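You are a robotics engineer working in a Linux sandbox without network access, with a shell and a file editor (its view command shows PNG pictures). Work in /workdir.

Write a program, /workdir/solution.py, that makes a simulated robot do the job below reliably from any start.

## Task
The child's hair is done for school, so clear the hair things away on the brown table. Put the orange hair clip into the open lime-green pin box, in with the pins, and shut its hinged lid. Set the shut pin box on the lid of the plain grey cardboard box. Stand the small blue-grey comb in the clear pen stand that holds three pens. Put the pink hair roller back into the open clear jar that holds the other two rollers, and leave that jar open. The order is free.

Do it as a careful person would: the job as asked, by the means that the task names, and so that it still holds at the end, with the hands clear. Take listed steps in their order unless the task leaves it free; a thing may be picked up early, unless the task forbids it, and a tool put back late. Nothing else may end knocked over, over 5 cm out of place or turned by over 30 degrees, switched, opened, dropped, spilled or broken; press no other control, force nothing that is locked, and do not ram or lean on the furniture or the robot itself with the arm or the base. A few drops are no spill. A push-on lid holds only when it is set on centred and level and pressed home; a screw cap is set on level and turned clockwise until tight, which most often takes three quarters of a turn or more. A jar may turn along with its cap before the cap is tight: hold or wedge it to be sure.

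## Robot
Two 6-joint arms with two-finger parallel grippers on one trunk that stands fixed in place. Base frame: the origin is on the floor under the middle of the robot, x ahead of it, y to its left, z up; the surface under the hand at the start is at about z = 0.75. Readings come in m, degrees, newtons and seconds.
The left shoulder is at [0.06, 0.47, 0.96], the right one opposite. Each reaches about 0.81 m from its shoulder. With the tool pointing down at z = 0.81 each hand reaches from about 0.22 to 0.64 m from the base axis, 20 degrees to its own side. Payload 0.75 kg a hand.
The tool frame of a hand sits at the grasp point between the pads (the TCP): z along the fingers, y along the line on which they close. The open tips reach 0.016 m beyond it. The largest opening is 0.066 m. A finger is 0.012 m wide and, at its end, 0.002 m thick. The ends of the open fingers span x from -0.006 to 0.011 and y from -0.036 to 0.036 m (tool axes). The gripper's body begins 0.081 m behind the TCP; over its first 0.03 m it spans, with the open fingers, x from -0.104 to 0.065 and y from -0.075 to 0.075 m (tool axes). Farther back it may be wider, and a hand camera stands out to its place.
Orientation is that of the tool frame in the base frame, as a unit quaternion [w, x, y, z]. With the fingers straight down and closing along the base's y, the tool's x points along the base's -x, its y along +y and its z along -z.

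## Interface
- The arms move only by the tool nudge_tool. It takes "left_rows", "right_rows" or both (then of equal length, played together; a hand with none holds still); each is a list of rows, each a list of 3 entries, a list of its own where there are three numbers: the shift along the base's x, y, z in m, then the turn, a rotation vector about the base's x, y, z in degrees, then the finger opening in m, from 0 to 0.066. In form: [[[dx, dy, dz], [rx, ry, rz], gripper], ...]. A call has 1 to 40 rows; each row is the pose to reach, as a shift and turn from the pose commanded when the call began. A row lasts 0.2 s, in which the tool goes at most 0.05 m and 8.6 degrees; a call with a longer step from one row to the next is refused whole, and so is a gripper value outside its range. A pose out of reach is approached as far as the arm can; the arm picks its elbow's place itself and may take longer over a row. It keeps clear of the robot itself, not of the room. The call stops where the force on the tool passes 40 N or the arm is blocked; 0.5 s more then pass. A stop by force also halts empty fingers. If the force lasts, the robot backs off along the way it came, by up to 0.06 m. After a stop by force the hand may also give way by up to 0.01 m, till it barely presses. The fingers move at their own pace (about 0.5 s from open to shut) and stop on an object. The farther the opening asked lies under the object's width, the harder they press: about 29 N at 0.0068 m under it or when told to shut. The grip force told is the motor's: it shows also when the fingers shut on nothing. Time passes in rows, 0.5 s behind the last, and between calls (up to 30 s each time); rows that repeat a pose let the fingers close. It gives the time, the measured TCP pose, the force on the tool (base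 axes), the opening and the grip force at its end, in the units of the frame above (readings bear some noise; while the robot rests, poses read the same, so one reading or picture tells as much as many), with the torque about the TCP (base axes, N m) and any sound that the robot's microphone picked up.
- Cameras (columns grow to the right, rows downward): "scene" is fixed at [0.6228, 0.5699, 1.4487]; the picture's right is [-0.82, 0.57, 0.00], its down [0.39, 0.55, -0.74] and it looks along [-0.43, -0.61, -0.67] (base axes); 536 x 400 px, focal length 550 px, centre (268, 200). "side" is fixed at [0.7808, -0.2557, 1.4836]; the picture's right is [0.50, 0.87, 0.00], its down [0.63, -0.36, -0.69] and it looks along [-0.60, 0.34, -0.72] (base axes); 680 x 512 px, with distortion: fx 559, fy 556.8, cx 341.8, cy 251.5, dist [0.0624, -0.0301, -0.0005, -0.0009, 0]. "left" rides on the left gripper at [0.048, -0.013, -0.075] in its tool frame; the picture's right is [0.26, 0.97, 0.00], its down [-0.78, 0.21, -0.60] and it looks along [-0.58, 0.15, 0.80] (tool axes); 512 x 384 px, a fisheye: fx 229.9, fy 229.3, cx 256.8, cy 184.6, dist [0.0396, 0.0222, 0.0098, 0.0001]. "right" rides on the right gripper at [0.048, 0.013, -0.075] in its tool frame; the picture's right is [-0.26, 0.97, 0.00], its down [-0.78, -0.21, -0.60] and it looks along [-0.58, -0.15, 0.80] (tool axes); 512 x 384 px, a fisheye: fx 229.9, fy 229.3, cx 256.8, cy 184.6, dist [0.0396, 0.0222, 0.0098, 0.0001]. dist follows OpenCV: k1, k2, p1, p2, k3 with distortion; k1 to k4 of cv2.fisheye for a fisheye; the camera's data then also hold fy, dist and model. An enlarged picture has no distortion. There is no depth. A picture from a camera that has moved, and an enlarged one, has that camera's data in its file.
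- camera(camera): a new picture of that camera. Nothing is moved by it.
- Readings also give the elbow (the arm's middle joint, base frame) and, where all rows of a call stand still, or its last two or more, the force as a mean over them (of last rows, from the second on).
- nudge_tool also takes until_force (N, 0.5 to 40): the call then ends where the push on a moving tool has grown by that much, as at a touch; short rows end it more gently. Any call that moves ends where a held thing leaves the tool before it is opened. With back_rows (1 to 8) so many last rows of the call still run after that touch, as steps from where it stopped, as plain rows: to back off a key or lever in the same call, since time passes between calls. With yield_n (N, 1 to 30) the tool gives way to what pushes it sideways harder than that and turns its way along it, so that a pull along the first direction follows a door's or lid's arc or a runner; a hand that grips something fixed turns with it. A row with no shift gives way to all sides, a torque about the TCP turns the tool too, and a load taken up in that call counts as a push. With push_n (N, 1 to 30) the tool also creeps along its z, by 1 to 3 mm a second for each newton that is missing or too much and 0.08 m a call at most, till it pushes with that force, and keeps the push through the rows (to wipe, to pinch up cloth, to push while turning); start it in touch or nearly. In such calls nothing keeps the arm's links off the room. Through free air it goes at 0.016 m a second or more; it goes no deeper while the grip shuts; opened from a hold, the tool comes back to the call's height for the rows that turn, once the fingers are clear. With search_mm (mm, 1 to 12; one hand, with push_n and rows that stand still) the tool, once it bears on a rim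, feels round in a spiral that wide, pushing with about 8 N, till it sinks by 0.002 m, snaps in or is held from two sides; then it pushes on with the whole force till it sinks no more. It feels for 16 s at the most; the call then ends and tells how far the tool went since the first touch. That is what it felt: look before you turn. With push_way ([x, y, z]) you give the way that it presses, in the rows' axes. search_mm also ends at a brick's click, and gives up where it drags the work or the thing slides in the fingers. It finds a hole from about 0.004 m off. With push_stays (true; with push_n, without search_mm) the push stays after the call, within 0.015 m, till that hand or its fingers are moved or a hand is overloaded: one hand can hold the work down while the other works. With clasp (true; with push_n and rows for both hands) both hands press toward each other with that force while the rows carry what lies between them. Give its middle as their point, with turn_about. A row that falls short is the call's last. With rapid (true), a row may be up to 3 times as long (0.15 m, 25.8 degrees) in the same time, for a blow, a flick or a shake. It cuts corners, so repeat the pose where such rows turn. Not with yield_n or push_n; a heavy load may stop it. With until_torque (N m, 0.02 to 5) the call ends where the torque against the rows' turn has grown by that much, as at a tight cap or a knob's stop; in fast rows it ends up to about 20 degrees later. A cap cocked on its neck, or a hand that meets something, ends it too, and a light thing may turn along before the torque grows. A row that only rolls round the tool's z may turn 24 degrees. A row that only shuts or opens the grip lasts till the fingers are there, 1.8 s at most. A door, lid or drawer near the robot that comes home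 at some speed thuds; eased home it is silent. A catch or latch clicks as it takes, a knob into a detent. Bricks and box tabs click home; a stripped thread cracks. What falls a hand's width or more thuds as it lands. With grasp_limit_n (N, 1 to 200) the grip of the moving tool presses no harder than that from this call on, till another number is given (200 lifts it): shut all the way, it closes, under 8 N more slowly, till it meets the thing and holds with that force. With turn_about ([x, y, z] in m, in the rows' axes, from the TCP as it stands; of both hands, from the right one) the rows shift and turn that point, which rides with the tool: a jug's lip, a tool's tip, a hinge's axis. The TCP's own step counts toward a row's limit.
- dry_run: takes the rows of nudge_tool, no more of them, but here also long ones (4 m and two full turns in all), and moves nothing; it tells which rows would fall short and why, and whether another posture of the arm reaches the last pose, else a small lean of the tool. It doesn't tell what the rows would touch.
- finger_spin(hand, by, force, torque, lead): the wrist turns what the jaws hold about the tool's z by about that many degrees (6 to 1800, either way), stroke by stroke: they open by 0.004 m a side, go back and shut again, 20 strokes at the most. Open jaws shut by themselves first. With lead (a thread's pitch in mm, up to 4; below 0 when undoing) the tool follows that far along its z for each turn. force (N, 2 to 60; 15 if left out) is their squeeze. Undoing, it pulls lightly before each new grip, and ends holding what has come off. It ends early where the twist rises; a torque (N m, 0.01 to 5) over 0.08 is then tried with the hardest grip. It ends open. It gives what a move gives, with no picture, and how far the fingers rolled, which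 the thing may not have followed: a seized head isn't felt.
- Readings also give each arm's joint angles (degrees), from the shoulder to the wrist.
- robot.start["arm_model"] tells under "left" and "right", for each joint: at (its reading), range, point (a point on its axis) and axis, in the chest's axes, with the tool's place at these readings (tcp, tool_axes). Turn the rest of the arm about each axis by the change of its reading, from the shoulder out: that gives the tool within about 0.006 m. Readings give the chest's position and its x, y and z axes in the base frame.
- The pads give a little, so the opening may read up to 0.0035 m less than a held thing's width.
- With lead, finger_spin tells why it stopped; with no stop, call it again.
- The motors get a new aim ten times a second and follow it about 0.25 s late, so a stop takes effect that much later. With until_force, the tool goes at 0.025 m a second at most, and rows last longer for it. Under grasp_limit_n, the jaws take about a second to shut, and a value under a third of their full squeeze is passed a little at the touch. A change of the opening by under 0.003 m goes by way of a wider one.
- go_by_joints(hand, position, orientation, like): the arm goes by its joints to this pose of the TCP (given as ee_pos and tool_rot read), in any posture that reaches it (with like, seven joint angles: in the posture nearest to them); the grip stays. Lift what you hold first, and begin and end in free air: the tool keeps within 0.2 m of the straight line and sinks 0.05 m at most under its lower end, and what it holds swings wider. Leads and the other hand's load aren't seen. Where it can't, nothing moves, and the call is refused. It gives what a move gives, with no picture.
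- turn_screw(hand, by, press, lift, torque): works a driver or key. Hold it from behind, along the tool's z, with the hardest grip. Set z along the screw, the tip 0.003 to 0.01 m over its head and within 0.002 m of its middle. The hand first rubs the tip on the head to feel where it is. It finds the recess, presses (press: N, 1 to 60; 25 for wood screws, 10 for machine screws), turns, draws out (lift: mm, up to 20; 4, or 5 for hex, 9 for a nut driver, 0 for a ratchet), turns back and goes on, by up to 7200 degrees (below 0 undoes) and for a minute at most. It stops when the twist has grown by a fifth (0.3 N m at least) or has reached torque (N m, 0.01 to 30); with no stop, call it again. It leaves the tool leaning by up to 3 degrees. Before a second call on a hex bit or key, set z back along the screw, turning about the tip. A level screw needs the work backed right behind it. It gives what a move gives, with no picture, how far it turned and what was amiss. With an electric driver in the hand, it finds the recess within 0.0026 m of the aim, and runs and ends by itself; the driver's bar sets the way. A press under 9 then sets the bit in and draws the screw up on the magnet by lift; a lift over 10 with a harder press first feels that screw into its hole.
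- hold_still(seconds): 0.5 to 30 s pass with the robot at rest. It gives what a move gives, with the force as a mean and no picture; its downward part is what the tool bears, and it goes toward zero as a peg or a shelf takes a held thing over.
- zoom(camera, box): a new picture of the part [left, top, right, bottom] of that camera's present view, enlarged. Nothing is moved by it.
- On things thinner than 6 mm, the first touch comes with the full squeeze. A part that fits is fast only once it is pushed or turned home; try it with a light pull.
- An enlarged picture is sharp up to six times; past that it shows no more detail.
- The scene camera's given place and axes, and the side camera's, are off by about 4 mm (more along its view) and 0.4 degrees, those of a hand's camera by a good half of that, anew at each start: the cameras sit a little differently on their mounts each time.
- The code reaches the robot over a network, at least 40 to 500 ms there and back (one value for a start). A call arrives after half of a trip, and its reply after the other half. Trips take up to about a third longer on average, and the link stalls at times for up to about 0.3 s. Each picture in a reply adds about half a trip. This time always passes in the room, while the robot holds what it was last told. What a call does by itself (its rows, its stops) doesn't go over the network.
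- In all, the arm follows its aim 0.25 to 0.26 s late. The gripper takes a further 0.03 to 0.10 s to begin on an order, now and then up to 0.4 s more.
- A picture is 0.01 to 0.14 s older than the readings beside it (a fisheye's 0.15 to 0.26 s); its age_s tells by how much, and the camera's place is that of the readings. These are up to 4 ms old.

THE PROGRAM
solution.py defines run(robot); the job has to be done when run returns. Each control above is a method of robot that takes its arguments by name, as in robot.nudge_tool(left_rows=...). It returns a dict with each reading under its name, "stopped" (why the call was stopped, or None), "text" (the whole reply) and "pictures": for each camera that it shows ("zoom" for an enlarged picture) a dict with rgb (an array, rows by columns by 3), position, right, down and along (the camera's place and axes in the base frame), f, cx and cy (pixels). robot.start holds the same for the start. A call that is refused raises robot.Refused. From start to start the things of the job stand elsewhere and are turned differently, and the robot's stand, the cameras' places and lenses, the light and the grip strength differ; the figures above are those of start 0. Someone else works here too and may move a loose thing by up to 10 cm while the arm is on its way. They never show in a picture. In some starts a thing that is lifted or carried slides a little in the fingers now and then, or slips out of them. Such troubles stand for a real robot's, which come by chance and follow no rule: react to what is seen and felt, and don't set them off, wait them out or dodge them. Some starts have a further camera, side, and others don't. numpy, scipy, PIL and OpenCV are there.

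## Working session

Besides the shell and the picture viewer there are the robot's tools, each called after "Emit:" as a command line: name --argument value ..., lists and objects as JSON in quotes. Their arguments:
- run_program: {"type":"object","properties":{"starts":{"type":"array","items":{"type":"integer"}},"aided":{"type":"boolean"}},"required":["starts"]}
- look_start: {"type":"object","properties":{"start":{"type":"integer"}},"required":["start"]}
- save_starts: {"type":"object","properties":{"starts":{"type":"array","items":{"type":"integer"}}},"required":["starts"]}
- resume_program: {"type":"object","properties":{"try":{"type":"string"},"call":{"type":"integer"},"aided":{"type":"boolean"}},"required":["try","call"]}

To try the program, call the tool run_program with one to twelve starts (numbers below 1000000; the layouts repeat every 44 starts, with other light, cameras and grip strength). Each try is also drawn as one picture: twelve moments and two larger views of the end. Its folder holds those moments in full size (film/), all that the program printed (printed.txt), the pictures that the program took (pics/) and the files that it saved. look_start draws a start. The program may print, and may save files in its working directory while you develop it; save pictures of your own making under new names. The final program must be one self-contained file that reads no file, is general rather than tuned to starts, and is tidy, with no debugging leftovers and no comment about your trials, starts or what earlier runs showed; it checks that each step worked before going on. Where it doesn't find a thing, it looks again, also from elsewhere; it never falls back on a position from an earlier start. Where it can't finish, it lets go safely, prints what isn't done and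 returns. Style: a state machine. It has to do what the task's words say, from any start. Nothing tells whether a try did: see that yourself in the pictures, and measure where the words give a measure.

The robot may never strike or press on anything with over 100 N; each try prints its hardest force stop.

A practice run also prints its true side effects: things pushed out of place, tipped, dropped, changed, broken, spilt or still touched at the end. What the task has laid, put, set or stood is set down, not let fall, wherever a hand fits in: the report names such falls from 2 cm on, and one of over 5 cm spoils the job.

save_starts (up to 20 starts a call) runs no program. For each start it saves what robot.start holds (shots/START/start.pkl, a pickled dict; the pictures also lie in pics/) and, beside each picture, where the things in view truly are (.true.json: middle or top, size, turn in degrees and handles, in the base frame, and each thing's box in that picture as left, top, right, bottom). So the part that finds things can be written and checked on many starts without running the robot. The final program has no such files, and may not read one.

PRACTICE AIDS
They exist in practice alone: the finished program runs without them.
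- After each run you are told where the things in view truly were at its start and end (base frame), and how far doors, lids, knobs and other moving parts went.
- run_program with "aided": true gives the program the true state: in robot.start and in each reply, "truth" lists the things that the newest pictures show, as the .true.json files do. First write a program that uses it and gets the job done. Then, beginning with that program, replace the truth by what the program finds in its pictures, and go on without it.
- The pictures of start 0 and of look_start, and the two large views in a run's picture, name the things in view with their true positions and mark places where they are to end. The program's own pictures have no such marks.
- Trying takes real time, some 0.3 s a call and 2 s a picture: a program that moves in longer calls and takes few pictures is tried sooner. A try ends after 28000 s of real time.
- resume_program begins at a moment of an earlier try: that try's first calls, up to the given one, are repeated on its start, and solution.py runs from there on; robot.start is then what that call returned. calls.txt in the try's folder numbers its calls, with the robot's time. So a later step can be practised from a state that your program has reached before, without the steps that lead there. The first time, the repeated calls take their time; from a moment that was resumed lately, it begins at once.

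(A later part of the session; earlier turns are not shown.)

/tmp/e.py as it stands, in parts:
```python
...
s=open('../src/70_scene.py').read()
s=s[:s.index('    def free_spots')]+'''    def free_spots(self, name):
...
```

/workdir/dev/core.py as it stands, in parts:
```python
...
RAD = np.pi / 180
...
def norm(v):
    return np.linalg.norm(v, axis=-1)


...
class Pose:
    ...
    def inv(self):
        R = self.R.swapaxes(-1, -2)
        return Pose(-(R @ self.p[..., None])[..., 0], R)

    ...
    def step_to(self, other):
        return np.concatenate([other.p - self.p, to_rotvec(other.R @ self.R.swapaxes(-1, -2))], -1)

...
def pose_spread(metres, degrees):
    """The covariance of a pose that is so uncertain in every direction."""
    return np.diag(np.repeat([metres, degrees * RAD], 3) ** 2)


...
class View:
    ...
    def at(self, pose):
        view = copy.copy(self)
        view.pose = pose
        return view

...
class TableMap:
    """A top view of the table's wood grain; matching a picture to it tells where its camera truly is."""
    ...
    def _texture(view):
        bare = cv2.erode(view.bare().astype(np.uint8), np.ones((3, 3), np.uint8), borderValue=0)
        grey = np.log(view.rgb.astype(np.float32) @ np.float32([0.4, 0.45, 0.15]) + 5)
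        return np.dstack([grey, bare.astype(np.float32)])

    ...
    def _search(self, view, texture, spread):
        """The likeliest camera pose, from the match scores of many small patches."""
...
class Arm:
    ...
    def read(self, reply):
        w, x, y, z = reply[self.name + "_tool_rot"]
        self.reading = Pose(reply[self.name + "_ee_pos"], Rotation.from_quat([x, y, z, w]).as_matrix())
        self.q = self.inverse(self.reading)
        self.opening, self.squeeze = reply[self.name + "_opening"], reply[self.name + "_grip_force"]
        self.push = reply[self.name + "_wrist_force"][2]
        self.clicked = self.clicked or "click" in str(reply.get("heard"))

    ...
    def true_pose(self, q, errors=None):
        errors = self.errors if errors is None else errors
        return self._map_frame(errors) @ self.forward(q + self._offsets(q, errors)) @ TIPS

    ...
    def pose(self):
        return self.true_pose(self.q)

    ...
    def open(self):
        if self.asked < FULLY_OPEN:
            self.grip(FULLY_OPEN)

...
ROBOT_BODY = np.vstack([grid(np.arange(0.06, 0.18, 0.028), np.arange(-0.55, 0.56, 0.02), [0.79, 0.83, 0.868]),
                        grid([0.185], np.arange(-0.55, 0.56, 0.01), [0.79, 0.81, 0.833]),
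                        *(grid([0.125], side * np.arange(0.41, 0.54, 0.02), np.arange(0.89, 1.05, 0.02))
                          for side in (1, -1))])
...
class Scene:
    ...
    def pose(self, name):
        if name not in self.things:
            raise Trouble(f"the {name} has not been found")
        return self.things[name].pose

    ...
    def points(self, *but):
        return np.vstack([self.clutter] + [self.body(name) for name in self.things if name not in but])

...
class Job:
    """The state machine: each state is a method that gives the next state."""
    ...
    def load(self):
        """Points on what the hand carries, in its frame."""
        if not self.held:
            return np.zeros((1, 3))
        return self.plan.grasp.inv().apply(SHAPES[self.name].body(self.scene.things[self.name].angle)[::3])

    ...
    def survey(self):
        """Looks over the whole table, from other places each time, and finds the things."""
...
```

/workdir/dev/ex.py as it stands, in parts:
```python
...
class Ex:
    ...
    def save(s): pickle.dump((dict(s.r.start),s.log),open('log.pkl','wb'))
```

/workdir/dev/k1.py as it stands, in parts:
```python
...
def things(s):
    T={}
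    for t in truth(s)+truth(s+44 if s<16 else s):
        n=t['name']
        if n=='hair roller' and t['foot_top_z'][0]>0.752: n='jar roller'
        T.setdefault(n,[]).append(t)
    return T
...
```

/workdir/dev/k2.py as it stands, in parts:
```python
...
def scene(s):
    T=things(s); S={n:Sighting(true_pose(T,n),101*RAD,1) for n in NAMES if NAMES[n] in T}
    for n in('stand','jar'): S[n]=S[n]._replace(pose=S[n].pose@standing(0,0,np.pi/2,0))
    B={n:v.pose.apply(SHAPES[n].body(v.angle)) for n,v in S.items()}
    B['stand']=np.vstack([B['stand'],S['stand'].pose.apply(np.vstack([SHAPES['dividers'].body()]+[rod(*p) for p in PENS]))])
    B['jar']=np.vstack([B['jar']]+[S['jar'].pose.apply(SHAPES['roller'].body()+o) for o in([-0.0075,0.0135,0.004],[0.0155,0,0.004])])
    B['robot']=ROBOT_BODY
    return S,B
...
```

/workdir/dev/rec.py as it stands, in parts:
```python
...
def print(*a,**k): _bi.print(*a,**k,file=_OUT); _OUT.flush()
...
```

Emit:
run_program --starts '[222]' --aided true

```text
start 222: the program ran to its end; ended at 398 s after 191 calls; force stops 0; side effects: none; picture: runs/065_start222/film.png
truly, at the start (base frame, m): orange hair clip middle [0.469, -0.21, 0.751], turned 107.0 degrees; pin box middle [0.447, -0.046, 0.76], turned 98.0 degrees; pin box lid middle [0.407, -0.051, 0.799], turned to 101.1 degrees (shut 0.0, open 115.0); gift box lid middle [0.59, 0.09, 0.811], turned -90.0 degrees; fine comb middle [0.301, 0.25, 0.751], turned -90.0 degrees; pen stand middle [0.47, 0.28, 0.788], turned -90.0 degrees; hair roller middle [0.37, -0.007, 0.78], turned 98.0 degrees; roller jar middle [0.45, 0.15, 0.794], turned -90.0 degrees; hair pin middle [0.433, -0.047, 0.755], turned 103.0 degrees; hair pin middle [0.447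, -0.046, 0.755], turned 98.0 degrees; hair pin middle [0.461, -0.044, 0.755], turned 93.0 degrees; pen middle [0.463, 0.253, 0.811], turned -91.0 degrees; orange hair clip jaw middle [0.468, -0.207, 0.758], turned to -0.0 degrees (shut 0.0, open 26.0); pen middle [0.463, 0.286, 0.812], turned -87.0 degrees; hair roller middle [0.442, 0.164, 0.784], turned -145.0 degrees; hair roller middle [0.465, 0.15, 0.784], turned -145.0 degrees
truly, at the end (base frame, m): orange hair clip middle [0.591, 0.088, 0.82], turned 146.0 degrees; pin box middle [0.593, 0.089, 0.823], turned 120.0 degrees; pin box lid middle [0.593, 0.089, 0.837], turned to -0.0 degrees (shut 0.0, open 115.0); gift box lid middle [0.59, 0.09, 0.811], turned -90.0 degrees; fine comb middle [0.455, 0.271, 0.805], turned 89.0 degrees; pen stand middle [0.47, 0.28, 0.788], turned -90.0 degrees; hair roller middle [0.443, 0.14, 0.784], turned 54.0 degrees; roller jar middle [0.45, 0.15, 0.794], turned -90.0 degrees; pen middle [0.464, 0.286, 0.813], turned -86.0 degrees; pen middle [0.48, 0.292, 0.808], turned -89.0 degrees; pen middle [0.463, 0.253, 0.812], turned -91.0 degrees; folded notice middle [0.573, 0.494, 0.765], its own corners [[0.49, 0.458, 0.75], [0.51, 0.442, 0.807], [0.611, 0.566, 0.807], [0.591, 0.583, 0.75]], 53% lying open; hair roller middle [0.442, 0.164, 0.784], turned -144.0 degrees; hair piece middle [0.56, -0.275, 0.753], its own corners [[0.541, -0.135, 0.753], [0.521, -0.375, 0.753], [0.593, -0.415, 0.753], [0.579, -0.135, 0.753]], 100% lying open; charging plug middle [0.574, 0.295, 0.753], turned 141.0 degrees; hair roller middle [0.465, 0.15, 0.784], turned -144.0 degrees
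truly, parts that move: pin box lid turns from 0 (shut) to 115 (open) degrees: 101.1 at the start, 0 to 101.1 on the way, -0 at the end; orange hair clip jaw turns from 0 (shut) to 26 (open) degrees: -0 at the start, -0 to -0 on the way, -0 at the end; section clip jaw turns from 0 (shut) to 26 (open) degrees: -0 at the start, -0 to -0 on the way, -0 at the end
```

```bash
cd /workdir/dev; ls; cat ../keep/222_pics/018_left.json; ls ../keep/222_pics | grep png; head -20 ../runs/065_start222/out.txt | cut -c1-200
```

```text
__pycache__
a1.py
a2.py
a3.py
b1.py
ba.py
boxg.py
build.py
c1.py
calls.py
cam.py
cb.py
cc.py
cm.py
core.py
cu.py
cv.py
dims.py
dims2.py
e1.py
e2.py
e3.py
e4.py
e5.py
ed.py
ex.py
f1.py
f2.py
fin.py
fr.py
fr2.py
fr3.py
fr4.py
fs.py
fs2.py
fz.py
g1.py
g2.py
g3.py
jr.py
k1.py
k2.py
k3.py
k4.py
k5.py
k6.py
k7.py
kin.py
lg.py
loc.py
low.py
lowv.py
m1.py
mc.py
mc2.py
mem.py
need.py
p1.py
p2.py
pc.py
pins.py
pins2.py
prof.py
q.py
qs.py
rec.py
rel.py
reloc.py
rep.py
replay.py
s1.py
s10.py
s11.py
s12.py
s13.py
s2.py
s3.py
s4.py
s5.py
s6.py
s7.py
s8.py
s9.py
sb.py
sl.py
slips.py
stopv.py
t1.py
t10.py
t11.py
t12.py
t2.py
t3.py
t4.py
t5.py
t6.py
t7.py
t8.py
t9.py
tt.py
util.py
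v1.py
v2.py
v3.py
vw.py
x_body.py
x_close.py
x_collect.py
x_drop.py
x_lid.py
x_one.py
x_res.py
x_servo.py
x_servo2.py
x_trace.py
x_track.py
{"position": [0.2325, 0.0786, 1.0821], "right": [-0.0034, 0.9999, 0.0111], "down": [0.8006, -0.004, 0.5991], "along": [0.5991, 0.011, -0.8006], "f": 229.9, "cx": 256.8, "cy": 184.6, "fy": 229.3, "dist": [0.0396, 0.0222, 0.0098, 0.0001], "model": "fisheye", "age_s": 0.24}000_left.png
000_right.png
000_scene.png
000_side.png
004_scene.png
008_right.png
011_right.png
013_right.png
016_right.png
018_left.png
021_left.png
023_left.png
026_left.png
033_scene.png
036_right.png
039_right.png
042_right.png
045_right.png
== survey None call 0
  follow stand #25  [ 0.  -0.1] -0.3° q0.44 
  rings 2 [14.7  0.1 -8.4 14.4]
   pin box (447,-46) 98° q0.41 | grey box (590,90) 0° q0.50 | jar (451,149) 0° q0.50 | stand (470,280) 0° q0.44 | comb (302,249) 0° q0.51 | clip (469,-211) -72° q0.62 | roller (370,-7) 0° q0.41
== choose None call 25
  plan roller roller -> jar left 5.8 (370,-7,52) tilt 24 az -75 cam up => (444,139,73) tilt 24 az -120 cam up
== pick roller call 25
  follow roller #28  [ 0. -0.] 0.0° q0.55 
  follow roller #32  [-0.1 -0.1] 0.0° q0.40 
  lowered #35 err [-0.5  0.1 -0.2] 0.2°
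  grip #37 21.2 z 49.5 16.2 
== deliver roller call 39
  hold #40  21.2 q 0.22 0.24 0.22 [ 0.4 -0.3 -1. ] -0.2°
  placing jar (444,139,70) tilt 24 az -120 cam up rel [ -8. -12.  21.] 0.0s
  hold #43  21.2 q 0.38 0.37 0.38 [-0.1 -0.1 -0.1] -0.2°
  confirm jar True [0.1 0.1] q0.33
  placing jar (444,139,70) tilt 24 az -120 cam up rel [ -8. -12.  21.] 0.0s
  lowered #51 err [ 0.1 -0.2  0.4] 0.2°
== verify roller call 55
  follow jar #61  [-0.5  1. ] 0.0° q0.54 
```

```bash
cd /workdir/dev; cat > cal1.py <<'E'
# replays the first survey of a log, optionally with the pictures of another try of the same start
import sys,os,pickle,json,glob,cv2,numpy as np
from PIL import Image
np.set_printoptions(precision=1,suppress=True,linewidth=200)
def module():
    src=''.join(open(f).read()+'\n' for f in sorted(glob.glob(os.environ.get('SRC','/workdir/src')+'/*.py')))
    G={'__name__':'sol'}; exec(compile(src,'sol','exec'),G); return G
def unpack(r):
    r=dict(r); r['pictures']={c:{**p,'rgb':cv2.imdecode(p['rgb'],1)} for c,p in r['pictures'].items()}; return r
def picfile(f):
    p=json.load(open(f[:-4]+'.json')); p['rgb']=np.array(Image.open(f).convert('RGB')); return p
class Done(Exception): pass
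class Fake:
    Refused=type('Refused',(Exception,),{})
    def __init__(s,log,pics=None):
        L=[l for l in pickle.load(open(log,'rb')) if l[0]!='note']
        s.start=unpack(L[0][2]); s.L=L[1:]; s.n=0
        s.pics=None
        if pics:
            fs=sorted(glob.glob(pics+'/*.png'))
            for f in fs:
                if '/000_' in f: s.start['pictures'][f.split('_')[-1][:-4]]=picfile(f)
            s.pics=[picfile(f) for f in fs if '/000_' not in f]
    def nudge_tool(s,**k):
        if s.L[s.n][0]=='nudge_tool': s.n+=1
        r=s.L[s.n-1][2]; return r
    def camera(s,camera):
        while s.L[s.n][0]!='camera': s.n+=1
        r=unpack(s.L[s.n][2]); s.n+=1
        if s.pics is not None: r['pictures']={camera:s.pics.pop(0)}
        return r
def calibrated(G,robot,verbose=False):
    job=G['Job'](robot); RAD=G['RAD']; out={}
    TM=G['TableMap']; al=TM.__dict__['_align']; M=[]
    def _align(s,*a): r=al(s,*a); M.append(r[2]); return r
    TM._align=_align
    look=job.look
    def _look():
        v=look()
        if verbose: print(' look',job.arm.name,v.located,np.round(M,2).tolist(),'off',job.arm.errors[:6]/RAD,job.arm.errors[6:9]*1e3)
        out.setdefault('match',[]).append(max(M)); M.clear(); return v
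    job.look=_look
    cal=job.calibrate
    def _cal(overview,tours):
        views=[overview,*[v for t in tours.values() for v in t]]; before=[v.pose for v in views]
        out['views']=views; out['tours']=tours; out['before']=before; out['table']=job.scene.table
        cal(overview,tours)
        out['moves']=np.array([b.step_to(v.pose) for b,v in zip(before,views)])
        if verbose:
            for m in out['moves']: print('  moved',m[:3]*1e3,m[3:]/RAD)
            for a in job.arms: print('  ',a.name,a.errors[:6]/RAD,a.errors[6:9]*1e3,a.errors[9:12]/RAD,a.errors[12:15]*1e3,a.errors[15:]/RAD)
        raise Done
    job.calibrate=_cal
    try: job.survey()
    except Done: pass
    finally: TM._align=al
    return job,out
if __name__=='__main__':
    G=module()
    for pics in (None,'/workdir/keep/222_pics'):
        print(pics); calibrated(G,Fake('/workdir/runs/065_start222/log.pkl',pics),True)
E
OMP_NUM_THREADS=1 python3 cal1.py
```

```text
None
 look right True [0.6100000143051147] off [ 0.  -0.4  0.5 -1.3 -0.  -0.5] [ 2.6 -4.8  0.5]
 look right True [0.5799999833106995, 0.5799999833106995, 0.5799999833106995] off [ 0.1  0.1 -0.1 -1.4  0.2 -0.5] [ 3.  -5.8  0.7]
 look right True [0.7200000286102295] off [ 0.1 -0.1  0.2 -1.4 -0.  -0.5] [ 2.7 -5.6  0.9]
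 look right True [0.8399999737739563] off [ 0.1  0.2 -0.3 -1.4  0.1 -0.5] [ 0.5 -8.3  0.5]
 look left True [0.7599999904632568] off [-2.3  1.1 -1.   4.5 -0.7  1.4] [ 5.9 -7.6 -3.1]
 look left True [0.6700000166893005] off [-1.5  0.3  0.1  4.  -0.8  2.1] [  4.2 -10.2  -2.6]
 look left True [0.7900000214576721] off [-1.6  0.4 -0.1  4.1 -0.6  2.1] [  4.8 -10.6  -2.8]
 look left True [0.7900000214576721] off [-1.8  0.3 -0.   4.  -0.6  2.1] [  6.5 -11.2  -2.7]
  moved [-2.5  1.4 -3.4] [ 0.5  0.2 -0.2]
  moved [-3.4  9.3 -0.2] [ 0.1 -0.   0.3]
  moved [-3.9 13.   0.9] [-0.3 -0.2  0.2]
  moved [-3.5 11.7  0.1] [-0.1 -0.1  0.2]
  moved [-1.4 11.3 -0.9] [-0.1  0.   0.2]
  moved [-3.4  8.9  0.7] [0.2 0.1 0.2]
  moved [-3.3  8.3  1.3] [0.3 0.1 0. ]
  moved [-4.1  8.9  0.8] [ 0.2 -0.   0. ]
  moved [-5.2 11.   2. ] [0.1 0.  0.2]
   left [-1.7  0.4 -0.3  4.2 -0.3  1.9] [ 0.8 -1.9 -0.7] [ 0.1 -0.3  0.1] [-3.4 -2.8  2.6] [ 0.1 -0.1  0.   0.3 -0. ]
   right [ 0.6 -0.1  0.3 -1.4 -0.3 -0.3] [ 0.7 -0.1  0.7] [-0.1  0.1  0. ] [-1.4 -1.5  0.1] [-0.1  0.1  0.   0.  -0. ]
/workdir/keep/222_pics
 look right True [0.6100000143051147] off [ 0.  -0.4  0.5 -1.3 -0.  -0.5] [ 2.6 -4.7  0.3]
 look right True [0.5799999833106995, 0.5799999833106995, 0.5799999833106995] off [ 0.1 -0.1  0.1 -1.4  0.1 -0.5] [ 2.9 -5.6  0.5]
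 look right True [0.7300000190734863] off [ 0.1 -0.2  0.4 -1.4 -0.2 -0.5] [ 2.8 -5.6  0.8]
 look right True [0.8399999737739563] off [ 0.1  0.2 -0.3 -1.4  0.  -0.5] [ 0.4 -8.2  0.9]
 look left True [0.7599999904632568] off [-2.3  1.1 -1.1  4.5 -0.7  1.4] [ 5.9 -7.7 -3. ]
 look left True [0.6600000262260437] off [-1.5  0.4  0.   4.1 -0.8  2.2] [  3.9 -10.3  -2.8]
 look left True [0.7900000214576721] off [-1.5  0.6 -0.4  4.1 -0.5  2.2] [  4.  -10.6  -3.2]
 look left True [0.7799999713897705] off [-1.7  0.3 -0.2  4.  -0.5  2.2] [  6.1 -11.   -3.8]
  moved [-2.5  1.3 -3.6] [ 0.5  0.2 -0.2]
  moved [-3.2  9.4 -0.3] [ 0.1 -0.   0.3]
  moved [-3.  12.9  0.3] [-0.2 -0.1  0.2]
  moved [-2.7 11.8  0. ] [-0.1 -0.   0.2]
  moved [-1.1 11.4 -1.1] [-0.   0.   0.2]
  moved [-3.3  9.   0.6] [0.2 0.1 0.2]
  moved [-3.   8.5  1.3] [0.3 0.1 0. ]
  moved [-3.9  8.9  0.9] [0.2 0.  0.1]
  moved [-5.3 11.   1.8] [ 0.1 -0.   0.2]
   left [-1.6  0.4 -0.4  4.2 -0.2  2. ] [ 0.6 -1.9 -1.5] [ 0.1 -0.3  0.2] [-3.3 -2.7  2.5] [ 0.1 -0.1  0.   0.3 -0. ]
   right [ 0.6 -0.1  0.3 -1.5 -0.3 -0.3] [0.8 0.2 0.8] [-0.1  0.1  0. ] [-1.4 -1.5  0.1] [-0.1  0.1  0.   0.  -0. ]
```

```bash
cd /workdir/dev; cat > cal2.py <<'E'
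from cal1 import *
import traceback
G=module(); globals().update({k:v for k,v in G.items() if not k.startswith('__')})
robot=Fake('/workdir/runs/065_start222/log.pkl','/workdir/keep/222_pics')
job=Job(robot)
ins=job.inspect
def _ins(name):
    global SNAP
    print('inspect',name,'arm',job.arm.name,'q',job.arm.q/RAD,'pose',job.arm.pose.p*1e3)
    for k,v in job.scene.things.items(): print('  ',k,v.pose.p*1e3,'%.2f'%v.quality)
    def follow(arm):
        def f(path,*a,**k):
            print('follow',arm.name,len(path)); 
            for q in path: print('   ',q/RAD,arm.true_pose(q).p*1e3)
            raise Done
        return f
    for a in job.arms: a.follow=follow(a)
    return ins(name)
job.inspect=_ins
try: job.survey()
except Done: pass
except Trouble: traceback.print_exc()
pickle.dump(job.scene.points(),open('/tmp/pts.pkl','wb'))
c=job.scene.clutter[len(ROBOT_BODY):]; print(len(c),c[:,2].max())
E
OMP_NUM_THREADS=1 python3 cal2.py
```

```text
inspect stand arm left q [  5.4 -26.5 122.6  -4.1  83.1   2. ] pose [ 278.2  482.1 1007.7]
   pin box [447.2 -45.9 750. ] 0.41
   grey box [590.   89.6 750. ] 0.50
   jar [450.7 149.2 750. ] 0.51
   stand [469.9 280.  750. ] 0.41
   comb [301.  248.5 750. ] 0.51
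   clip [ 469.  -210.1  750. ] 0.62
   roller [369.9  -7.6 750. ] 0.40
follow left 13
    [  5.4 -26.5 122.6  -4.1  83.1   2. ] [ 278.2  482.1 1007.7]
    [  5.4 -26.5 122.6  -4.1  83.1   2. ] [ 278.2  482.1 1007.7]
    [  2.4 -21.6 118.1  -4.1  82.7   8.5] [ 303.8  471.2 1010.8]
    [ -0.6 -16.6 113.7  -4.2  82.4  14.9] [ 329.2  457.7 1011.7]
    [ -3.6 -11.7 109.2  -4.2  82.   21.4] [ 354.   441.5 1010.3]
    [ -6.5  -6.7 104.8  -4.3  81.6  27.8] [ 377.9  422.7 1006.5]
    [ -9.5  -1.8 100.3  -4.3  81.3  34.2] [ 400.3  401.4 1000.5]
    [-12.5   3.2  95.8  -4.3  80.9  40.7] [420.9 377.8 992.2]
    [-15.5   8.2  91.4  -4.4  80.5  47.1] [439.4 352.  981.6]
    [-18.5  13.1  86.9  -4.4  80.2  53.6] [455.4 324.2 968.8]
    [-21.5  18.1  82.5  -4.5  79.8  60. ] [468.6 294.9 954. ]
    [-21.5  18.1  82.5  -4.5  79.8  60. ] [468.6 294.9 954. ]
    [-21.5  18.1  82.5  -4.5  79.8  60. ] [468.6 294.9 954. ]
1386 0.88
```

```bash
cd /workdir; sed -n 18,26p runs/065_start222/calls.txt; cat > solution.py <<'E'
def run(robot):
    for k in ('t','left_ee_pos','left_tool_rot','left_joint angles','left_wrist_force','stopped'): print(k,robot.start.get(k))
    print(robot.start.get('text','')[:700])
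E
```

```text
18 42.7 s camera
19 48.2 s nudge_tool
20 48.4 s camera
21 73.7 s nudge_tool
22 73.9 s camera
23 80.7 s nudge_tool
24 82.2 s nudge_tool
25 82.4 s camera
26 86.8 s nudge_tool
```

Emit:
resume_program --try "064_start222" --call 21

```text
start 222: the program ran to its end; ended at 80 s after 0 calls; force stops 0; side effects: none; picture: runs/066_start222/film.png
truly, at the start (base frame, m): orange hair clip middle [0.469, -0.21, 0.751], turned 107.0 degrees; pin box middle [0.447, -0.046, 0.76], turned 98.0 degrees; pin box lid middle [0.407, -0.051, 0.799], turned to 101.1 degrees (shut 0.0, open 115.0); gift box lid middle [0.59, 0.09, 0.811], turned -90.0 degrees; fine comb middle [0.301, 0.25, 0.751], turned -90.0 degrees; pen stand middle [0.47, 0.28, 0.788], turned -90.0 degrees; hair roller middle [0.37, -0.007, 0.78], turned 98.0 degrees; roller jar middle [0.45, 0.15, 0.794], turned -90.0 degrees; hair pin middle [0.433, -0.047, 0.755], turned 103.0 degrees; hair pin middle [0.447, -0.046, 0.755], turned 98.0 degrees; hair pin middle [0.461, -0.044, 0.755], turned 93.0 degrees; pen middle [0.463, 0.253, 0.811], turned -91.0 degrees; orange hair clip jaw middle [0.468, -0.207, 0.758], turned to -0.0 degrees (shut 0.0, open 26.0); pen middle [0.463, 0.286, 0.812], turned -87.0 degrees; hair roller middle [0.442, 0.164, 0.784], turned -145.0 degrees; hair roller middle [0.465, 0.15, 0.784], turned -145.0 degrees
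truly, at the end (base frame, m): orange hair clip middle [0.469, -0.21, 0.751], turned 107.0 degrees; pin box middle [0.447, -0.046, 0.76], turned 98.0 degrees; pin box lid middle [0.407, -0.051, 0.799], turned to 101.1 degrees (shut 0.0, open 115.0); gift box lid middle [0.59, 0.09, 0.811], turned -90.0 degrees; fine comb middle [0.301, 0.25, 0.751], turned -90.0 degrees; pen stand middle [0.47, 0.28, 0.788], turned -90.0 degrees; hair roller middle [0.37, -0.007, 0.78], turned 98.0 degrees; roller jar middle [0.45, 0.15, 0.794], turned -90.0 degrees; pen middle [0.463, 0.286, 0.812], turned -87.0 degrees; pen middle [0.48, 0.292, 0.808], turned -89.0 degrees; pen middle [0.463, 0.253, 0.811], turned -91.0 degrees; folded notice middle [0.573, 0.494, 0.765], its own corners [[0.49, 0.458, 0.75], [0.51, 0.442, 0.807], [0.611, 0.566, 0.807], [0.591, 0.583, 0.75]], 53% lying open; charging plug middle [0.574, 0.295, 0.753], turned 141.0 degrees; hair roller middle [0.442, 0.164, 0.784], turned -145.0 degrees; phone middle [0.646, 0.403, 0.754], turned 141.0 degrees; hair roller middle [0.465, 0.15, 0.784], turned -145.0 degrees
truly, parts that move: pin box lid turns from 0 (shut) to 115 (open) degrees: 101.1 at the start, 101.1 to 101.1 on the way, 101.1 at the end; orange hair clip jaw turns from 0 (shut) to 26 (open) degrees: -0 at the start, -0 to -0 on the way, -0 at the end; section clip jaw turns from 0 (shut) to 26 (open) degrees: -0 at the start, -0 to -0 on the way, -0 at the end
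t 79.9
left_ee_pos [0.3225, 0.478, 0.9365]
left_tool_rot [-0.263, -0.023, 0.963, -0.047]
left_joint angles [-4.4, 7.8, 0.0, 110.3, 3.6, 92.7, -2.6]
left_wrist_force [-13.5, 0.1, -1.7]
stopped None
t: 79.9
left_ee_pos: [0.3225, 0.478, 0.9365]
left_tool_rot: [-0.263, -0.023, 0.963, -0.047]
left_wrist_force: [-13.5, 0.1, -1.7]
left_torque: [-0.06, -0.35, 0.1]
left_opening: 0.066
left_grip_force: 0.2
left_joint angles: [-4.4, 7.8, 0.0, 110.3, 3.6, 92.7, -2.6]
left_elbow: [0.1594, 0.479, 1.2478]
right_ee_pos: [0.2794, -0.4609, 1.019]
right_tool_rot: [0.007, 0.007, 1.0, 0.013]
right_wrist_force: [1.3, -0.3, -0.5]
right_torque: [0.0, 0.0, 0.02]
right_opening: 0.0657
right_grip_force: 0.2
right_joint angles: [1.1, -26.6, 0.0, 123.5, 1.5, 82.3, 1.6]
right_elbow: [-0.0202, -0.4729, 1.2521]
left joints allow a turn about the tool's z of: [170.0, -170.0]
chest position: [0.0001, -0.0, 0.96]
chest
```

Emit:
resume_program --try "064_start222" --call 22

```text
start 222: the program ran to its end; ended at 88 s after 0 calls; force stops 0; side effects: none; picture: runs/067_start222/film.png
truly, at the start (base frame, m): orange hair clip middle [0.469, -0.21, 0.751], turned 107.0 degrees; pin box middle [0.447, -0.046, 0.76], turned 98.0 degrees; pin box lid middle [0.407, -0.051, 0.799], turned to 101.1 degrees (shut 0.0, open 115.0); gift box lid middle [0.59, 0.09, 0.811], turned -90.0 degrees; fine comb middle [0.301, 0.25, 0.751], turned -90.0 degrees; pen stand middle [0.47, 0.28, 0.788], turned -90.0 degrees; hair roller middle [0.37, -0.007, 0.78], turned 98.0 degrees; roller jar middle [0.45, 0.15, 0.794], turned -90.0 degrees; hair pin middle [0.433, -0.047, 0.755], turned 103.0 degrees; hair pin middle [0.447, -0.046, 0.755], turned 98.0 degrees; hair pin middle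 [0.461, -0.044, 0.755], turned 93.0 degrees; pen middle [0.463, 0.253, 0.811], turned -91.0 degrees; orange hair clip jaw middle [0.468, -0.207, 0.758], turned to -0.0 degrees (shut 0.0, open 26.0); pen middle [0.463, 0.286, 0.812], turned -87.0 degrees; hair roller middle [0.442, 0.164, 0.784], turned -145.0 degrees; hair roller middle [0.465, 0.15, 0.784], turned -145.0 degrees
truly, at the end (base frame, m): orange hair clip middle [0.469, -0.21, 0.751], turned 107.0 degrees; pin box middle [0.447, -0.046, 0.76], turned 98.0 degrees; pin box lid middle [0.407, -0.051, 0.799], turned to 101.1 degrees (shut 0.0, open 115.0); gift box lid middle [0.59, 0.09, 0.811], turned -90.0 degrees; fine comb middle [0.301, 0.25, 0.751], turned -90.0 degrees; pen stand middle [0.47, 0.28, 0.788], turned -90.0 degrees; hair roller middle [0.37, -0.007, 0.78], turned 98.0 degrees; roller jar middle [0.45, 0.15, 0.794], turned -90.0 degrees; pen middle [0.463, 0.286, 0.812], turned -87.0 degrees; pen middle [0.48, 0.292, 0.808], turned -89.0 degrees; pen middle [0.463, 0.253, 0.811], turned -91.0 degrees; hair roller middle [0.442, 0.164, 0.784], turned -145.0 degrees; folded notice middle [0.573, 0.494, 0.765], its own corners [[0.49, 0.458, 0.75], [0.51, 0.442, 0.807], [0.611, 0.566, 0.807], [0.591, 0.583, 0.75]], 53% lying open; orange hair clip jaw middle [0.468, -0.207, 0.758], turned to -0.0 degrees (shut 0.0, open 26.0); hair roller middle [0.465, 0.15, 0.784], turned -145.0 degrees; hair piece middle [0.56, -0.275, 0.753], its own corners [[0.541, -0.135, 0.753], [0.521, -0.375, 0.753], [0.593, -0.415, 0.753], [0.579, -0.135, 0.753]], 100% lying open
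truly, parts that move: pin box lid turns from 0 (shut) to 115 (open) degrees: 101.1 at the start, 101.1 to 101.1 on the way, 101.1 at the end; orange hair clip jaw turns from 0 (shut) to 26 (open) degrees: -0 at the start, -0 to -0 on the way, -0 at the end
t 87.9
left_ee_pos [0.2495, 0.4316, 1.0024]
left_tool_rot [-0.409, -0.045, 0.91, -0.04]
left_joint angles [2.8, 1.1, 0.0, 113.4, 9.1, 113.3, 8.3]
left_wrist_force [14.6, -0.1, -0.3]
stopped None
t: 87.9
left_ee_pos: [0.2495, 0.4316, 1.0024]
left_tool_rot: [-0.409, -0.045, 0.91, -0.04]
left_wrist_force: [14.6, -0.1, -0.3]
left_torque: [0.03, 0.24, -0.07]
left_opening: 0.066
left_grip_force: 0.2
left_joint angles: [2.8, 1.1, 0.0, 113.4, 9.1, 113.3, 8.3]
left_elbow: [0.1254, 0.468, 1.2578]
right_ee_pos: [0.2794, -0.4609, 1.0191]
right_tool_rot: [0.008, 0.007, 1.0, 0.013]
right_wrist_force: [0.9, -0.3, -0.5]
right_torque: [0.0, 0.0, 0.02]
right_opening: 0.0657
right_grip_force: 0.2
right_joint angles: [1.1, -26.7, 0.0, 123.5, 1.5, 82.3, 1.6]
right_elbow: [-0.0202, -0.4729, 1.2521]
left joints allow a turn about the tool's z of: [180.0, -160.0]
chest position: [0.0001, -0.0, 0.96]
chest
```

```bash
cd /workdir; cp clean_064.py solution.py
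```

```text
(no output)
```

```bash
cd /workdir/dev; cat > cal3.py <<'E'
from cal1 import *
import scipy.linalg as sl
G=module(); globals().update({k:v for k,v in G.items() if not k.startswith('__')})
ST=[]
solve=np.linalg.solve
def spy(H,b):
    x=solve(H,b)
    if len(H)>6:
        s=x.reshape(-1,6); ST.append('%.2f/%.1f'%(sl.eigvalsh(H,np.linalg.inv(SP[0]))[0],np.abs(s[:,:3]).max()*1e3))
    return x
np.linalg.solve=spy
SP=[]; adj=TableMap.adjust
def _adj(s,v,e,sp): SP[:]=[sp]; return adj(s,v,e,sp)
TableMap.adjust=_adj
for seed in range(int(sys.argv[1]),int(sys.argv[2])):
    rng=np.random.default_rng(seed)
    robot=Fake('/workdir/runs/065_start222/log.pkl','/workdir/keep/222_pics')
    if seed:
        for p in robot.pics:
            if 'model' in p: p['position']=list(np.array(p['position'])+rng.normal(size=3)*3e-5)
    ST.clear(); job,out=calibrated(G,robot)
    print(seed,' '.join(ST),'|',job.arms[0].errors[:6]/RAD,job.arms[0].errors[18:]/RAD,np.round(out['match'],2).tolist(),flush=True)
E
OMP_NUM_THREADS=1 python3 cal3.py 0 8 > /tmp/a.txt & OMP_NUM_THREADS=1 python3 cal3.py 8 16 > /tmp/b.txt; wait; cat /tmp/a.txt /tmp/b.txt | sed 's/\([0-9]\.[0-9][0-9]\)[0-9]\{5,\}/\1/g'
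```

```text
0 1.00/11.7 1.00/1.1 1.00/0.2 | [-1.6  0.4 -0.4  4.2 -0.2  2. ] [ 0.3 -0. ] [0.61, 0.57, 0.73, 0.83, 0.75, 0.66, 0.79, 0.77]
1 1.00/11.6 1.00/1.1 1.00/0.2 | [-1.6  0.4 -0.4  4.2 -0.2  2. ] [ 0.3 -0. ] [0.61, 0.57, 0.73, 0.83, 0.75, 0.66, 0.80, 0.77]
2 1.00/11.7 1.00/1.1 1.00/0.2 | [-1.6  0.4 -0.4  4.2 -0.2  2. ] [ 0.3 -0. ] [0.61, 0.57, 0.73, 0.83, 0.75, 0.66, 0.79, 0.77]
3 1.00/11.7 1.00/1.1 1.00/0.2 | [-1.6  0.4 -0.4  4.2 -0.2  2. ] [ 0.3 -0. ] [0.61, 0.57, 0.73, 0.83, 0.75, 0.66, 0.80, 0.77]
4 1.00/11.6 1.00/1.1 1.00/0.2 | [-1.6  0.4 -0.4  4.2 -0.2  2. ] [ 0.3 -0. ] [0.61, 0.57, 0.73, 0.83, 0.75, 0.67, 0.80, 0.77]
5 1.00/11.7 1.00/1.0 1.00/0.2 | [-1.6  0.4 -0.4  4.2 -0.2  2. ] [ 0.3 -0. ] [0.61, 0.57, 0.73, 0.83, 0.75, 0.66, 0.80, 0.77]
6 1.00/11.6 1.00/1.1 1.00/0.2 | [-1.6  0.4 -0.4  4.2 -0.2  2. ] [ 0.3 -0. ] [0.61, 0.57, 0.73, 0.83, 0.75, 0.66, 0.80, 0.77]
7 1.00/11.6 1.00/1.0 1.00/0.2 | [-1.6  0.4 -0.4  4.2 -0.2  2. ] [ 0.3 -0. ] [0.61, 0.57, 0.73, 0.83, 0.75, 0.66, 0.80, 0.77]
8 1.00/11.6 1.00/1.0 1.00/0.2 | [-1.6  0.4 -0.4  4.2 -0.2  2. ] [ 0.3 -0. ] [0.61, 0.57, 0.73, 0.83, 0.75, 0.66, 0.79, 0.77]
9 1.00/11.7 1.00/1.0 1.00/0.2 | [-1.6  0.4 -0.4  4.2 -0.2  2. ] [ 0.2 -0. ] [0.61, 0.57, 0.73, 0.83, 0.75, 0.66, 0.80, 0.77]
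10 1.00/11.7 1.00/1.0 1.00/0.2 | [-1.6  0.4 -0.4  4.2 -0.2  2. ] [ 0.3 -0. ] [0.61, 0.57, 0.73, 0.83, 0.75, 0.66, 0.80, 0.77]
11 1.00/11.6 1.00/1.1 1.00/0.2 | [-1.6  0.4 -0.4  4.2 -0.2  2. ] [ 0.3 -0. ] [0.61, 0.57, 0.73, 0.83, 0.75, 0.66, 0.80, 0.77]
12 1.00/11.6 1.00/1.1 1.00/0.2 | [-1.6  0.4 -0.4  4.2 -0.2  2. ] [ 0.3 -0. ] [0.61, 0.57, 0.73, 0.83, 0.75, 0.66, 0.80, 0.77]
13 1.00/11.7 1.00/1.0 1.00/0.2 | [-1.6  0.4 -0.4  4.2 -0.2  2. ] [ 0.3 -0. ] [0.61, 0.57, 0.73, 0.83, 0.75, 0.67, 0.79, 0.77]
14 1.00/11.7 1.00/1.0 1.00/0.2 | [-1.6  0.4 -0.4  4.2 -0.2  2. ] [ 0.3 -0. ] [0.61, 0.57, 0.73, 0.83, 0.75, 0.66, 0.80, 0.77]
15 1.00/11.7 1.00/1.0 1.00/0.2 | [-1.6  0.4 -0.4  4.2 -0.2  2. ] [ 0.3 -0. ] [0.61, 0.57, 0.73, 0.83, 0.75, 0.66, 0.80, 0.77]
```

```bash
cd /workdir/keep/222_pics; for f in *.json; do echo $f $(python3 -c "
import json,sys
p=json.load(open('$f')); print(p['position'],p['along'],p['right'],p.get('age_s'))"); done; cd /workdir/dev; python3 - <<'E'
from PIL import Image
fs=['004_scene','008_right','011_right','013_right','016_right','018_left','021_left','023_left','026_left']
W=Image.new('RGB',(1290,970))
for i,f in enumerate(fs): W.paste(Image.open('/workdir/keep/222_pics/%s.png'%f).resize((430,323)),(i%3*430,i//3*323))
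W.save('/workdir/v/s222.png')
E
```

```text
000_left.json [0.2521, 0.177, 1.1649] [0.572, 0.1591, -0.8046] [-0.2559, 0.9666, 0.0091] 0.241
000_right.json [0.2911, -0.0924, 1.1216] [0.5709, -0.1615, -0.8049] [0.2554, 0.9667, -0.0129] 0.224
000_scene.json [0.9376, -0.147, 1.4955] [-0.6864, 0.1998, -0.6992] [0.2795, 0.9601, 0.0] 0.022
000_side.json [0.5303, 0.633, 1.4955] [-0.2665, -0.6414, -0.7195] [-0.9235, 0.3837, 0.0] 0.044
004_scene.json [0.9376, -0.147, 1.4955] [-0.6864, 0.1998, -0.6992] [0.2795, 0.9601, 0.0] 0.026
008_right.json [0.232, -0.0777, 1.0818] [0.593, -0.0142, -0.8051] [-0.0023, 0.9998, -0.0193] 0.21
011_right.json [0.494, -0.3174, 1.0893] [0.1487, 0.5915, -0.7924] [-0.9634, 0.2673, 0.0186] 0.208
013_right.json [0.3932, -0.2802, 1.0943] [0.0061, 0.6159, -0.7878] [-0.9999, 0.0112, 0.001] 0.236
016_right.json [0.2326, -0.4498, 1.0936] [0.5843, -0.1371, -0.7999] [0.2639, 0.9642, 0.0274] 0.218
018_left.json [0.2325, 0.0786, 1.0821] [0.5991, 0.011, -0.8006] [-0.0034, 0.9999, 0.0111] 0.24
021_left.json [0.4824, 0.3373, 1.0888] [0.1589, -0.6025, -0.7822] [0.947, 0.3172, -0.052] 0.252
023_left.json [0.3935, 0.2995, 1.0925] [0.0077, -0.6408, -0.7676] [0.9971, 0.0629, -0.0424] 0.239
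026_left.json [0.2324, 0.4664, 1.0993] [0.5827, 0.137, -0.801] [-0.3194, 0.9449, -0.0708] 0.251
033_scene.json [0.9376, -0.147, 1.4955] [-0.6864, 0.1998, -0.6992] [0.2795, 0.9601, 0.0] 0.034
036_right.json [0.3022, -0.0756, 1.1019] [0.4866, 0.272, -0.8302] [-0.515, 0.8569, -0.0211] 0.216
039_right.json [0.4172, -0.1741, 1.1155] [0.1319, 0.5664, -0.8134] [-0.9728, 0.2317, 0.0036] 0.211
042_right.json [0.24, -0.2461, 1.1442] [-0.0229, 0.5845, -0.8111] [-0.9997, -0.024, 0.0109] 0.207
045_right.json [0.2012, -0.4097, 1.147] [0.546, -0.1502, -0.8242] [0.2452, 0.9694, -0.0141] 0.233
```

View /workdir/v/s222.png

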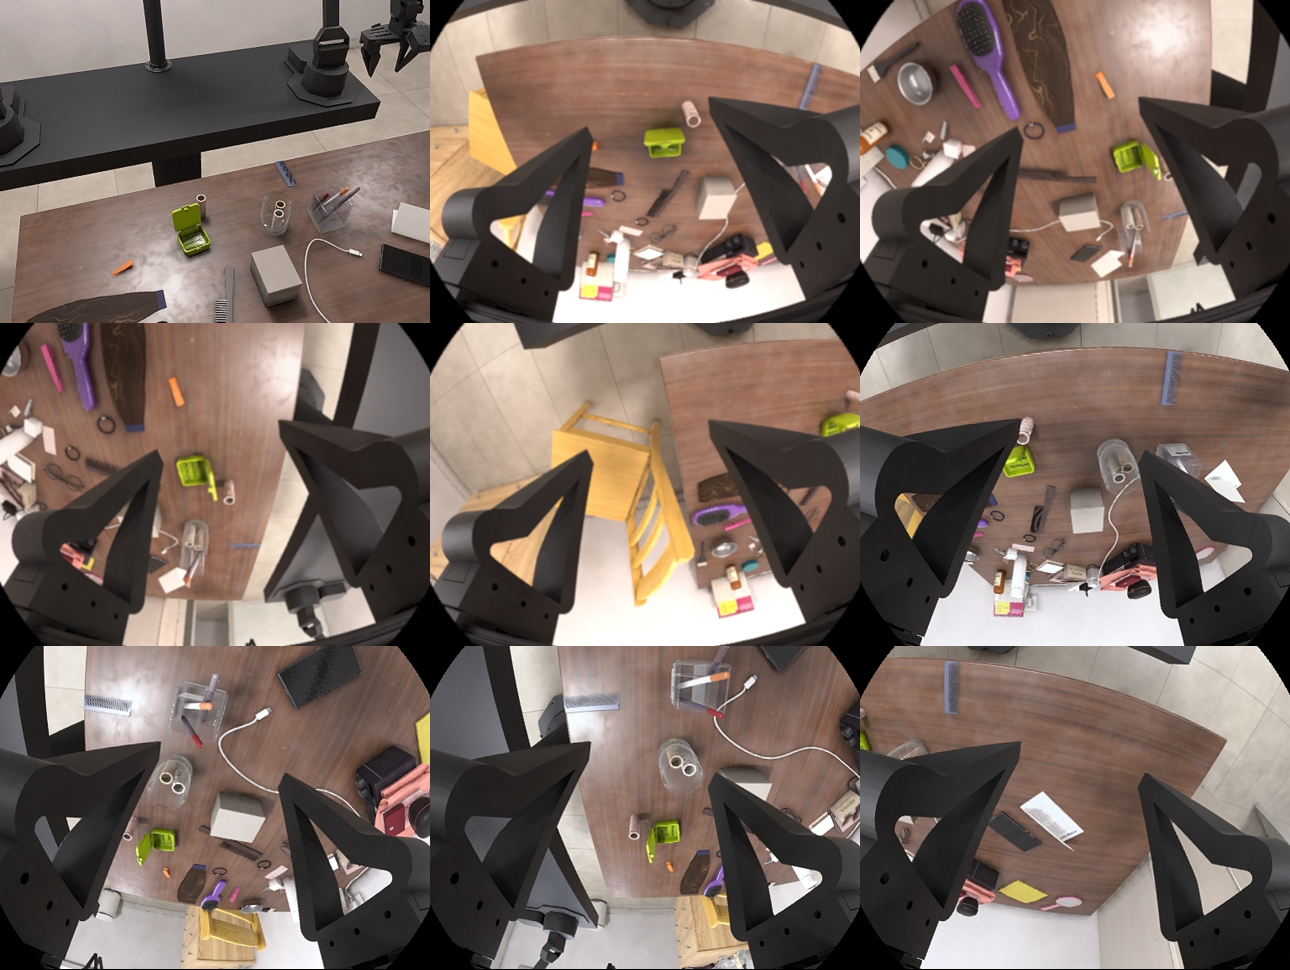

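```bash
cd /workdir/dev; cat > cal4.py <<'E'
from cal1 import *
G=module(); globals().update({k:v for k,v in G.items() if not k.startswith('__')})
robot=Fake('/workdir/runs/065_start222/log.pkl','/workdir/keep/222_pics')
for l in robot.L[:20]:
    if l[0]=='camera': print(list(l[2]['pictures'].values())[0]['position'])
loc=TableMap.locate; CASES=[]
def _loc(s,view,spread):
    r=loc(s,view,spread); CASES.append((copy.deepcopy(s),view,spread,r)); return r
TableMap.locate=_loc
job,out=calibrated(G,robot)
which=[int(a) for a in sys.argv[1:]]
for k in which:
    s,view,spread,r=CASES[k]; D=[]
    tex=s._texture(view)
    for seed in range(60 if k!=7 else 200):
        s.random=np.random.default_rng(seed)
        rough=s._search(view,tex,1.5*(spread+pose_spread(0.001,0.3))); f=s._align(view.at(rough),tex)
        D.append([norm(r[0].step_to(rough)[:3])*1e3,norm(r[0].step_to(f[0])[:3])*1e3,f[2]])
    D=np.array(D); print(k,'rough',np.percentile(D[:,0],[50,100]),'fine',np.percentile(D[:,1],[50,100]),'match',(np.percentile(D[:,2],[0,50,100])*100),flush=True)
    for d in D[D[:,1]>3]: print('   ',d*[1,1,100])
E
OMP_NUM_THREADS=1 python3 cal4.py 7 3 > /tmp/a.txt & OMP_NUM_THREADS=1 python3 cal4.py 6 5 4 2 > /tmp/b.txt; wait; cat /tmp/a.txt; tail -n +10 /tmp/b.txt
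```

```text
[ 0.9 -0.1  1.5]
[ 0.2 -0.1  1.1]
[ 0.5 -0.3  1.1]
[ 0.4 -0.3  1.1]
[ 0.2 -0.4  1.1]
[0.2 0.1 1.1]
[0.5 0.3 1.1]
[0.4 0.3 1.1]
[0.2 0.5 1.1]
7 rough [3.6 7.3] fine [0.  0.3] match [78.2 78.3 78.4]
3 rough [3.5 7.3] fine [0.  0.1] match [84.1 84.2 84.2]
6 rough [1.3 2.6] fine [0. 0.] match [78.8 78.8 78.9]
5 rough [1.5 4.6] fine [0. 0.] match [65.9 66.  66. ]
4 rough [ 3.8 11.4] fine [ 0.  31.8] match [52.9 76.3 76.4]
    [ 6.1 31.8 69.7]
    [11.4  7.2 52.9]
2 rough [1.3 2.9] fine [0. 0.] match [73. 73. 73.]
```

```bash
cd /workdir/dev; cat > cal5.py <<'E'
from cal1 import *
G=module(); globals().update({k:v for k,v in G.items() if not k.startswith('__')})
robot=Fake('/workdir/runs/065_start222/log.pkl','/workdir/keep/222_pics')
for l,p in zip([l for l in robot.L[:20] if l[0]=='camera'],robot.pics):
    q=list(l[2]['pictures'].values())[0]
    print(np.array(q['position'])*1e3,(np.array(p['position'])-q['position'])*1e3,(np.array(p['along'])-q['along'])*57,(np.array(p['right'])-q['right'])*57)
loc=TableMap.locate; CASES=[]
def _loc(s,view,spread):
    r=loc(s,view,spread); CASES.append((copy.deepcopy(s),view,spread,r)); return r
TableMap.locate=_loc
job,out=calibrated(G,robot)
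s,view,spread,r=CASES[4]; tex=s._texture(view)
solve=np.linalg.solve; ST=[]
def spy(H,b):
    x=solve(H,b); ST.append('%.1f/%.1f'%(norm(x[:3])*1e3,norm(x[3:])/RAD)); return x
np.linalg.solve=spy
for seed in range(60):
    s.random=np.random.default_rng(seed); ST.clear()
    rough=s._search(view,tex,1.5*(spread+pose_spread(0.001,0.3))); f=s._align(view.at(rough),tex)
    if len(ST)>4: print(seed,'%.1f'%(norm(r[0].step_to(f[0])[:3])*1e3),'%.2f'%f[2],*ST,np.sqrt(np.diag(f[1]))[:3]*1e3)
E
OMP_NUM_THREADS=1 python3 cal5.py
```

```text
[ 937.6 -147.  1495.5] [0. 0. 0.] [0. 0. 0.] [0. 0. 0.]
[ 230.3  -77.6 1081.5] [ 1.7 -0.1  0.3] [-0.1 -0.1 -0.1] [-0.  -0.  -0.1]
[ 494.7 -316.2 1088.9] [-0.7 -1.2  0.4] [-0.  0.  0.] [-0.  -0.1 -0. ]
[ 392.3 -280.7 1094.3] [0.9 0.5 0. ] [0.2 0.2 0.1] [0.  0.3 0. ]
[ 232.  -449.1 1092.6] [ 0.6 -0.7  1. ] [ 0.   0.2 -0. ] [-0.5  0.2 -0.2]
[ 232.7   78.3 1081.8] [-0.2  0.3  0.3] [0. 0. 0.] [-0.  0.  0.]
[ 486.5  344.2 1094.8] [-4.1 -6.9 -6. ] [ 0.6  1.3 -0.9] [-0.1  0.4  1. ]
[ 395.   301.9 1094.5] [-1.5 -2.4 -2. ] [ 0.   0.3 -0.2] [ 0.  -0.   0.1]
[ 231.9  465.2 1098.5] [0.5 1.2 0.8] [0.4 0.  0.3] [ 0.1  0.  -0.1]
10 0.0 0.76 9.2/1.3 6.0/0.9 2.8/0.4 0.6/0.1 0.0/0.0 [0.5 0.8 0.5]
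16 0.0 0.76 6.9/1.1 5.2/0.8 2.1/0.3 0.2/0.0 0.0/0.0 [0.5 0.8 0.5]
25 31.8 0.70 10.6/1.5 11.7/1.8 15.6/2.4 24.8/3.9 28.4/4.4 44.4/6.9 [1.4 1.6 1.6]
36 0.0 0.76 9.0/1.4 7.8/1.2 5.5/0.9 2.3/0.4 0.3/0.0 0.0/0.0 [0.5 0.8 0.5]
46 7.2 0.53 17.3/2.7 14.1/2.2 18.1/2.8 31.3/4.9 49.9/7.8 35.0/5.4 [1.5 1.6 1.9]
```

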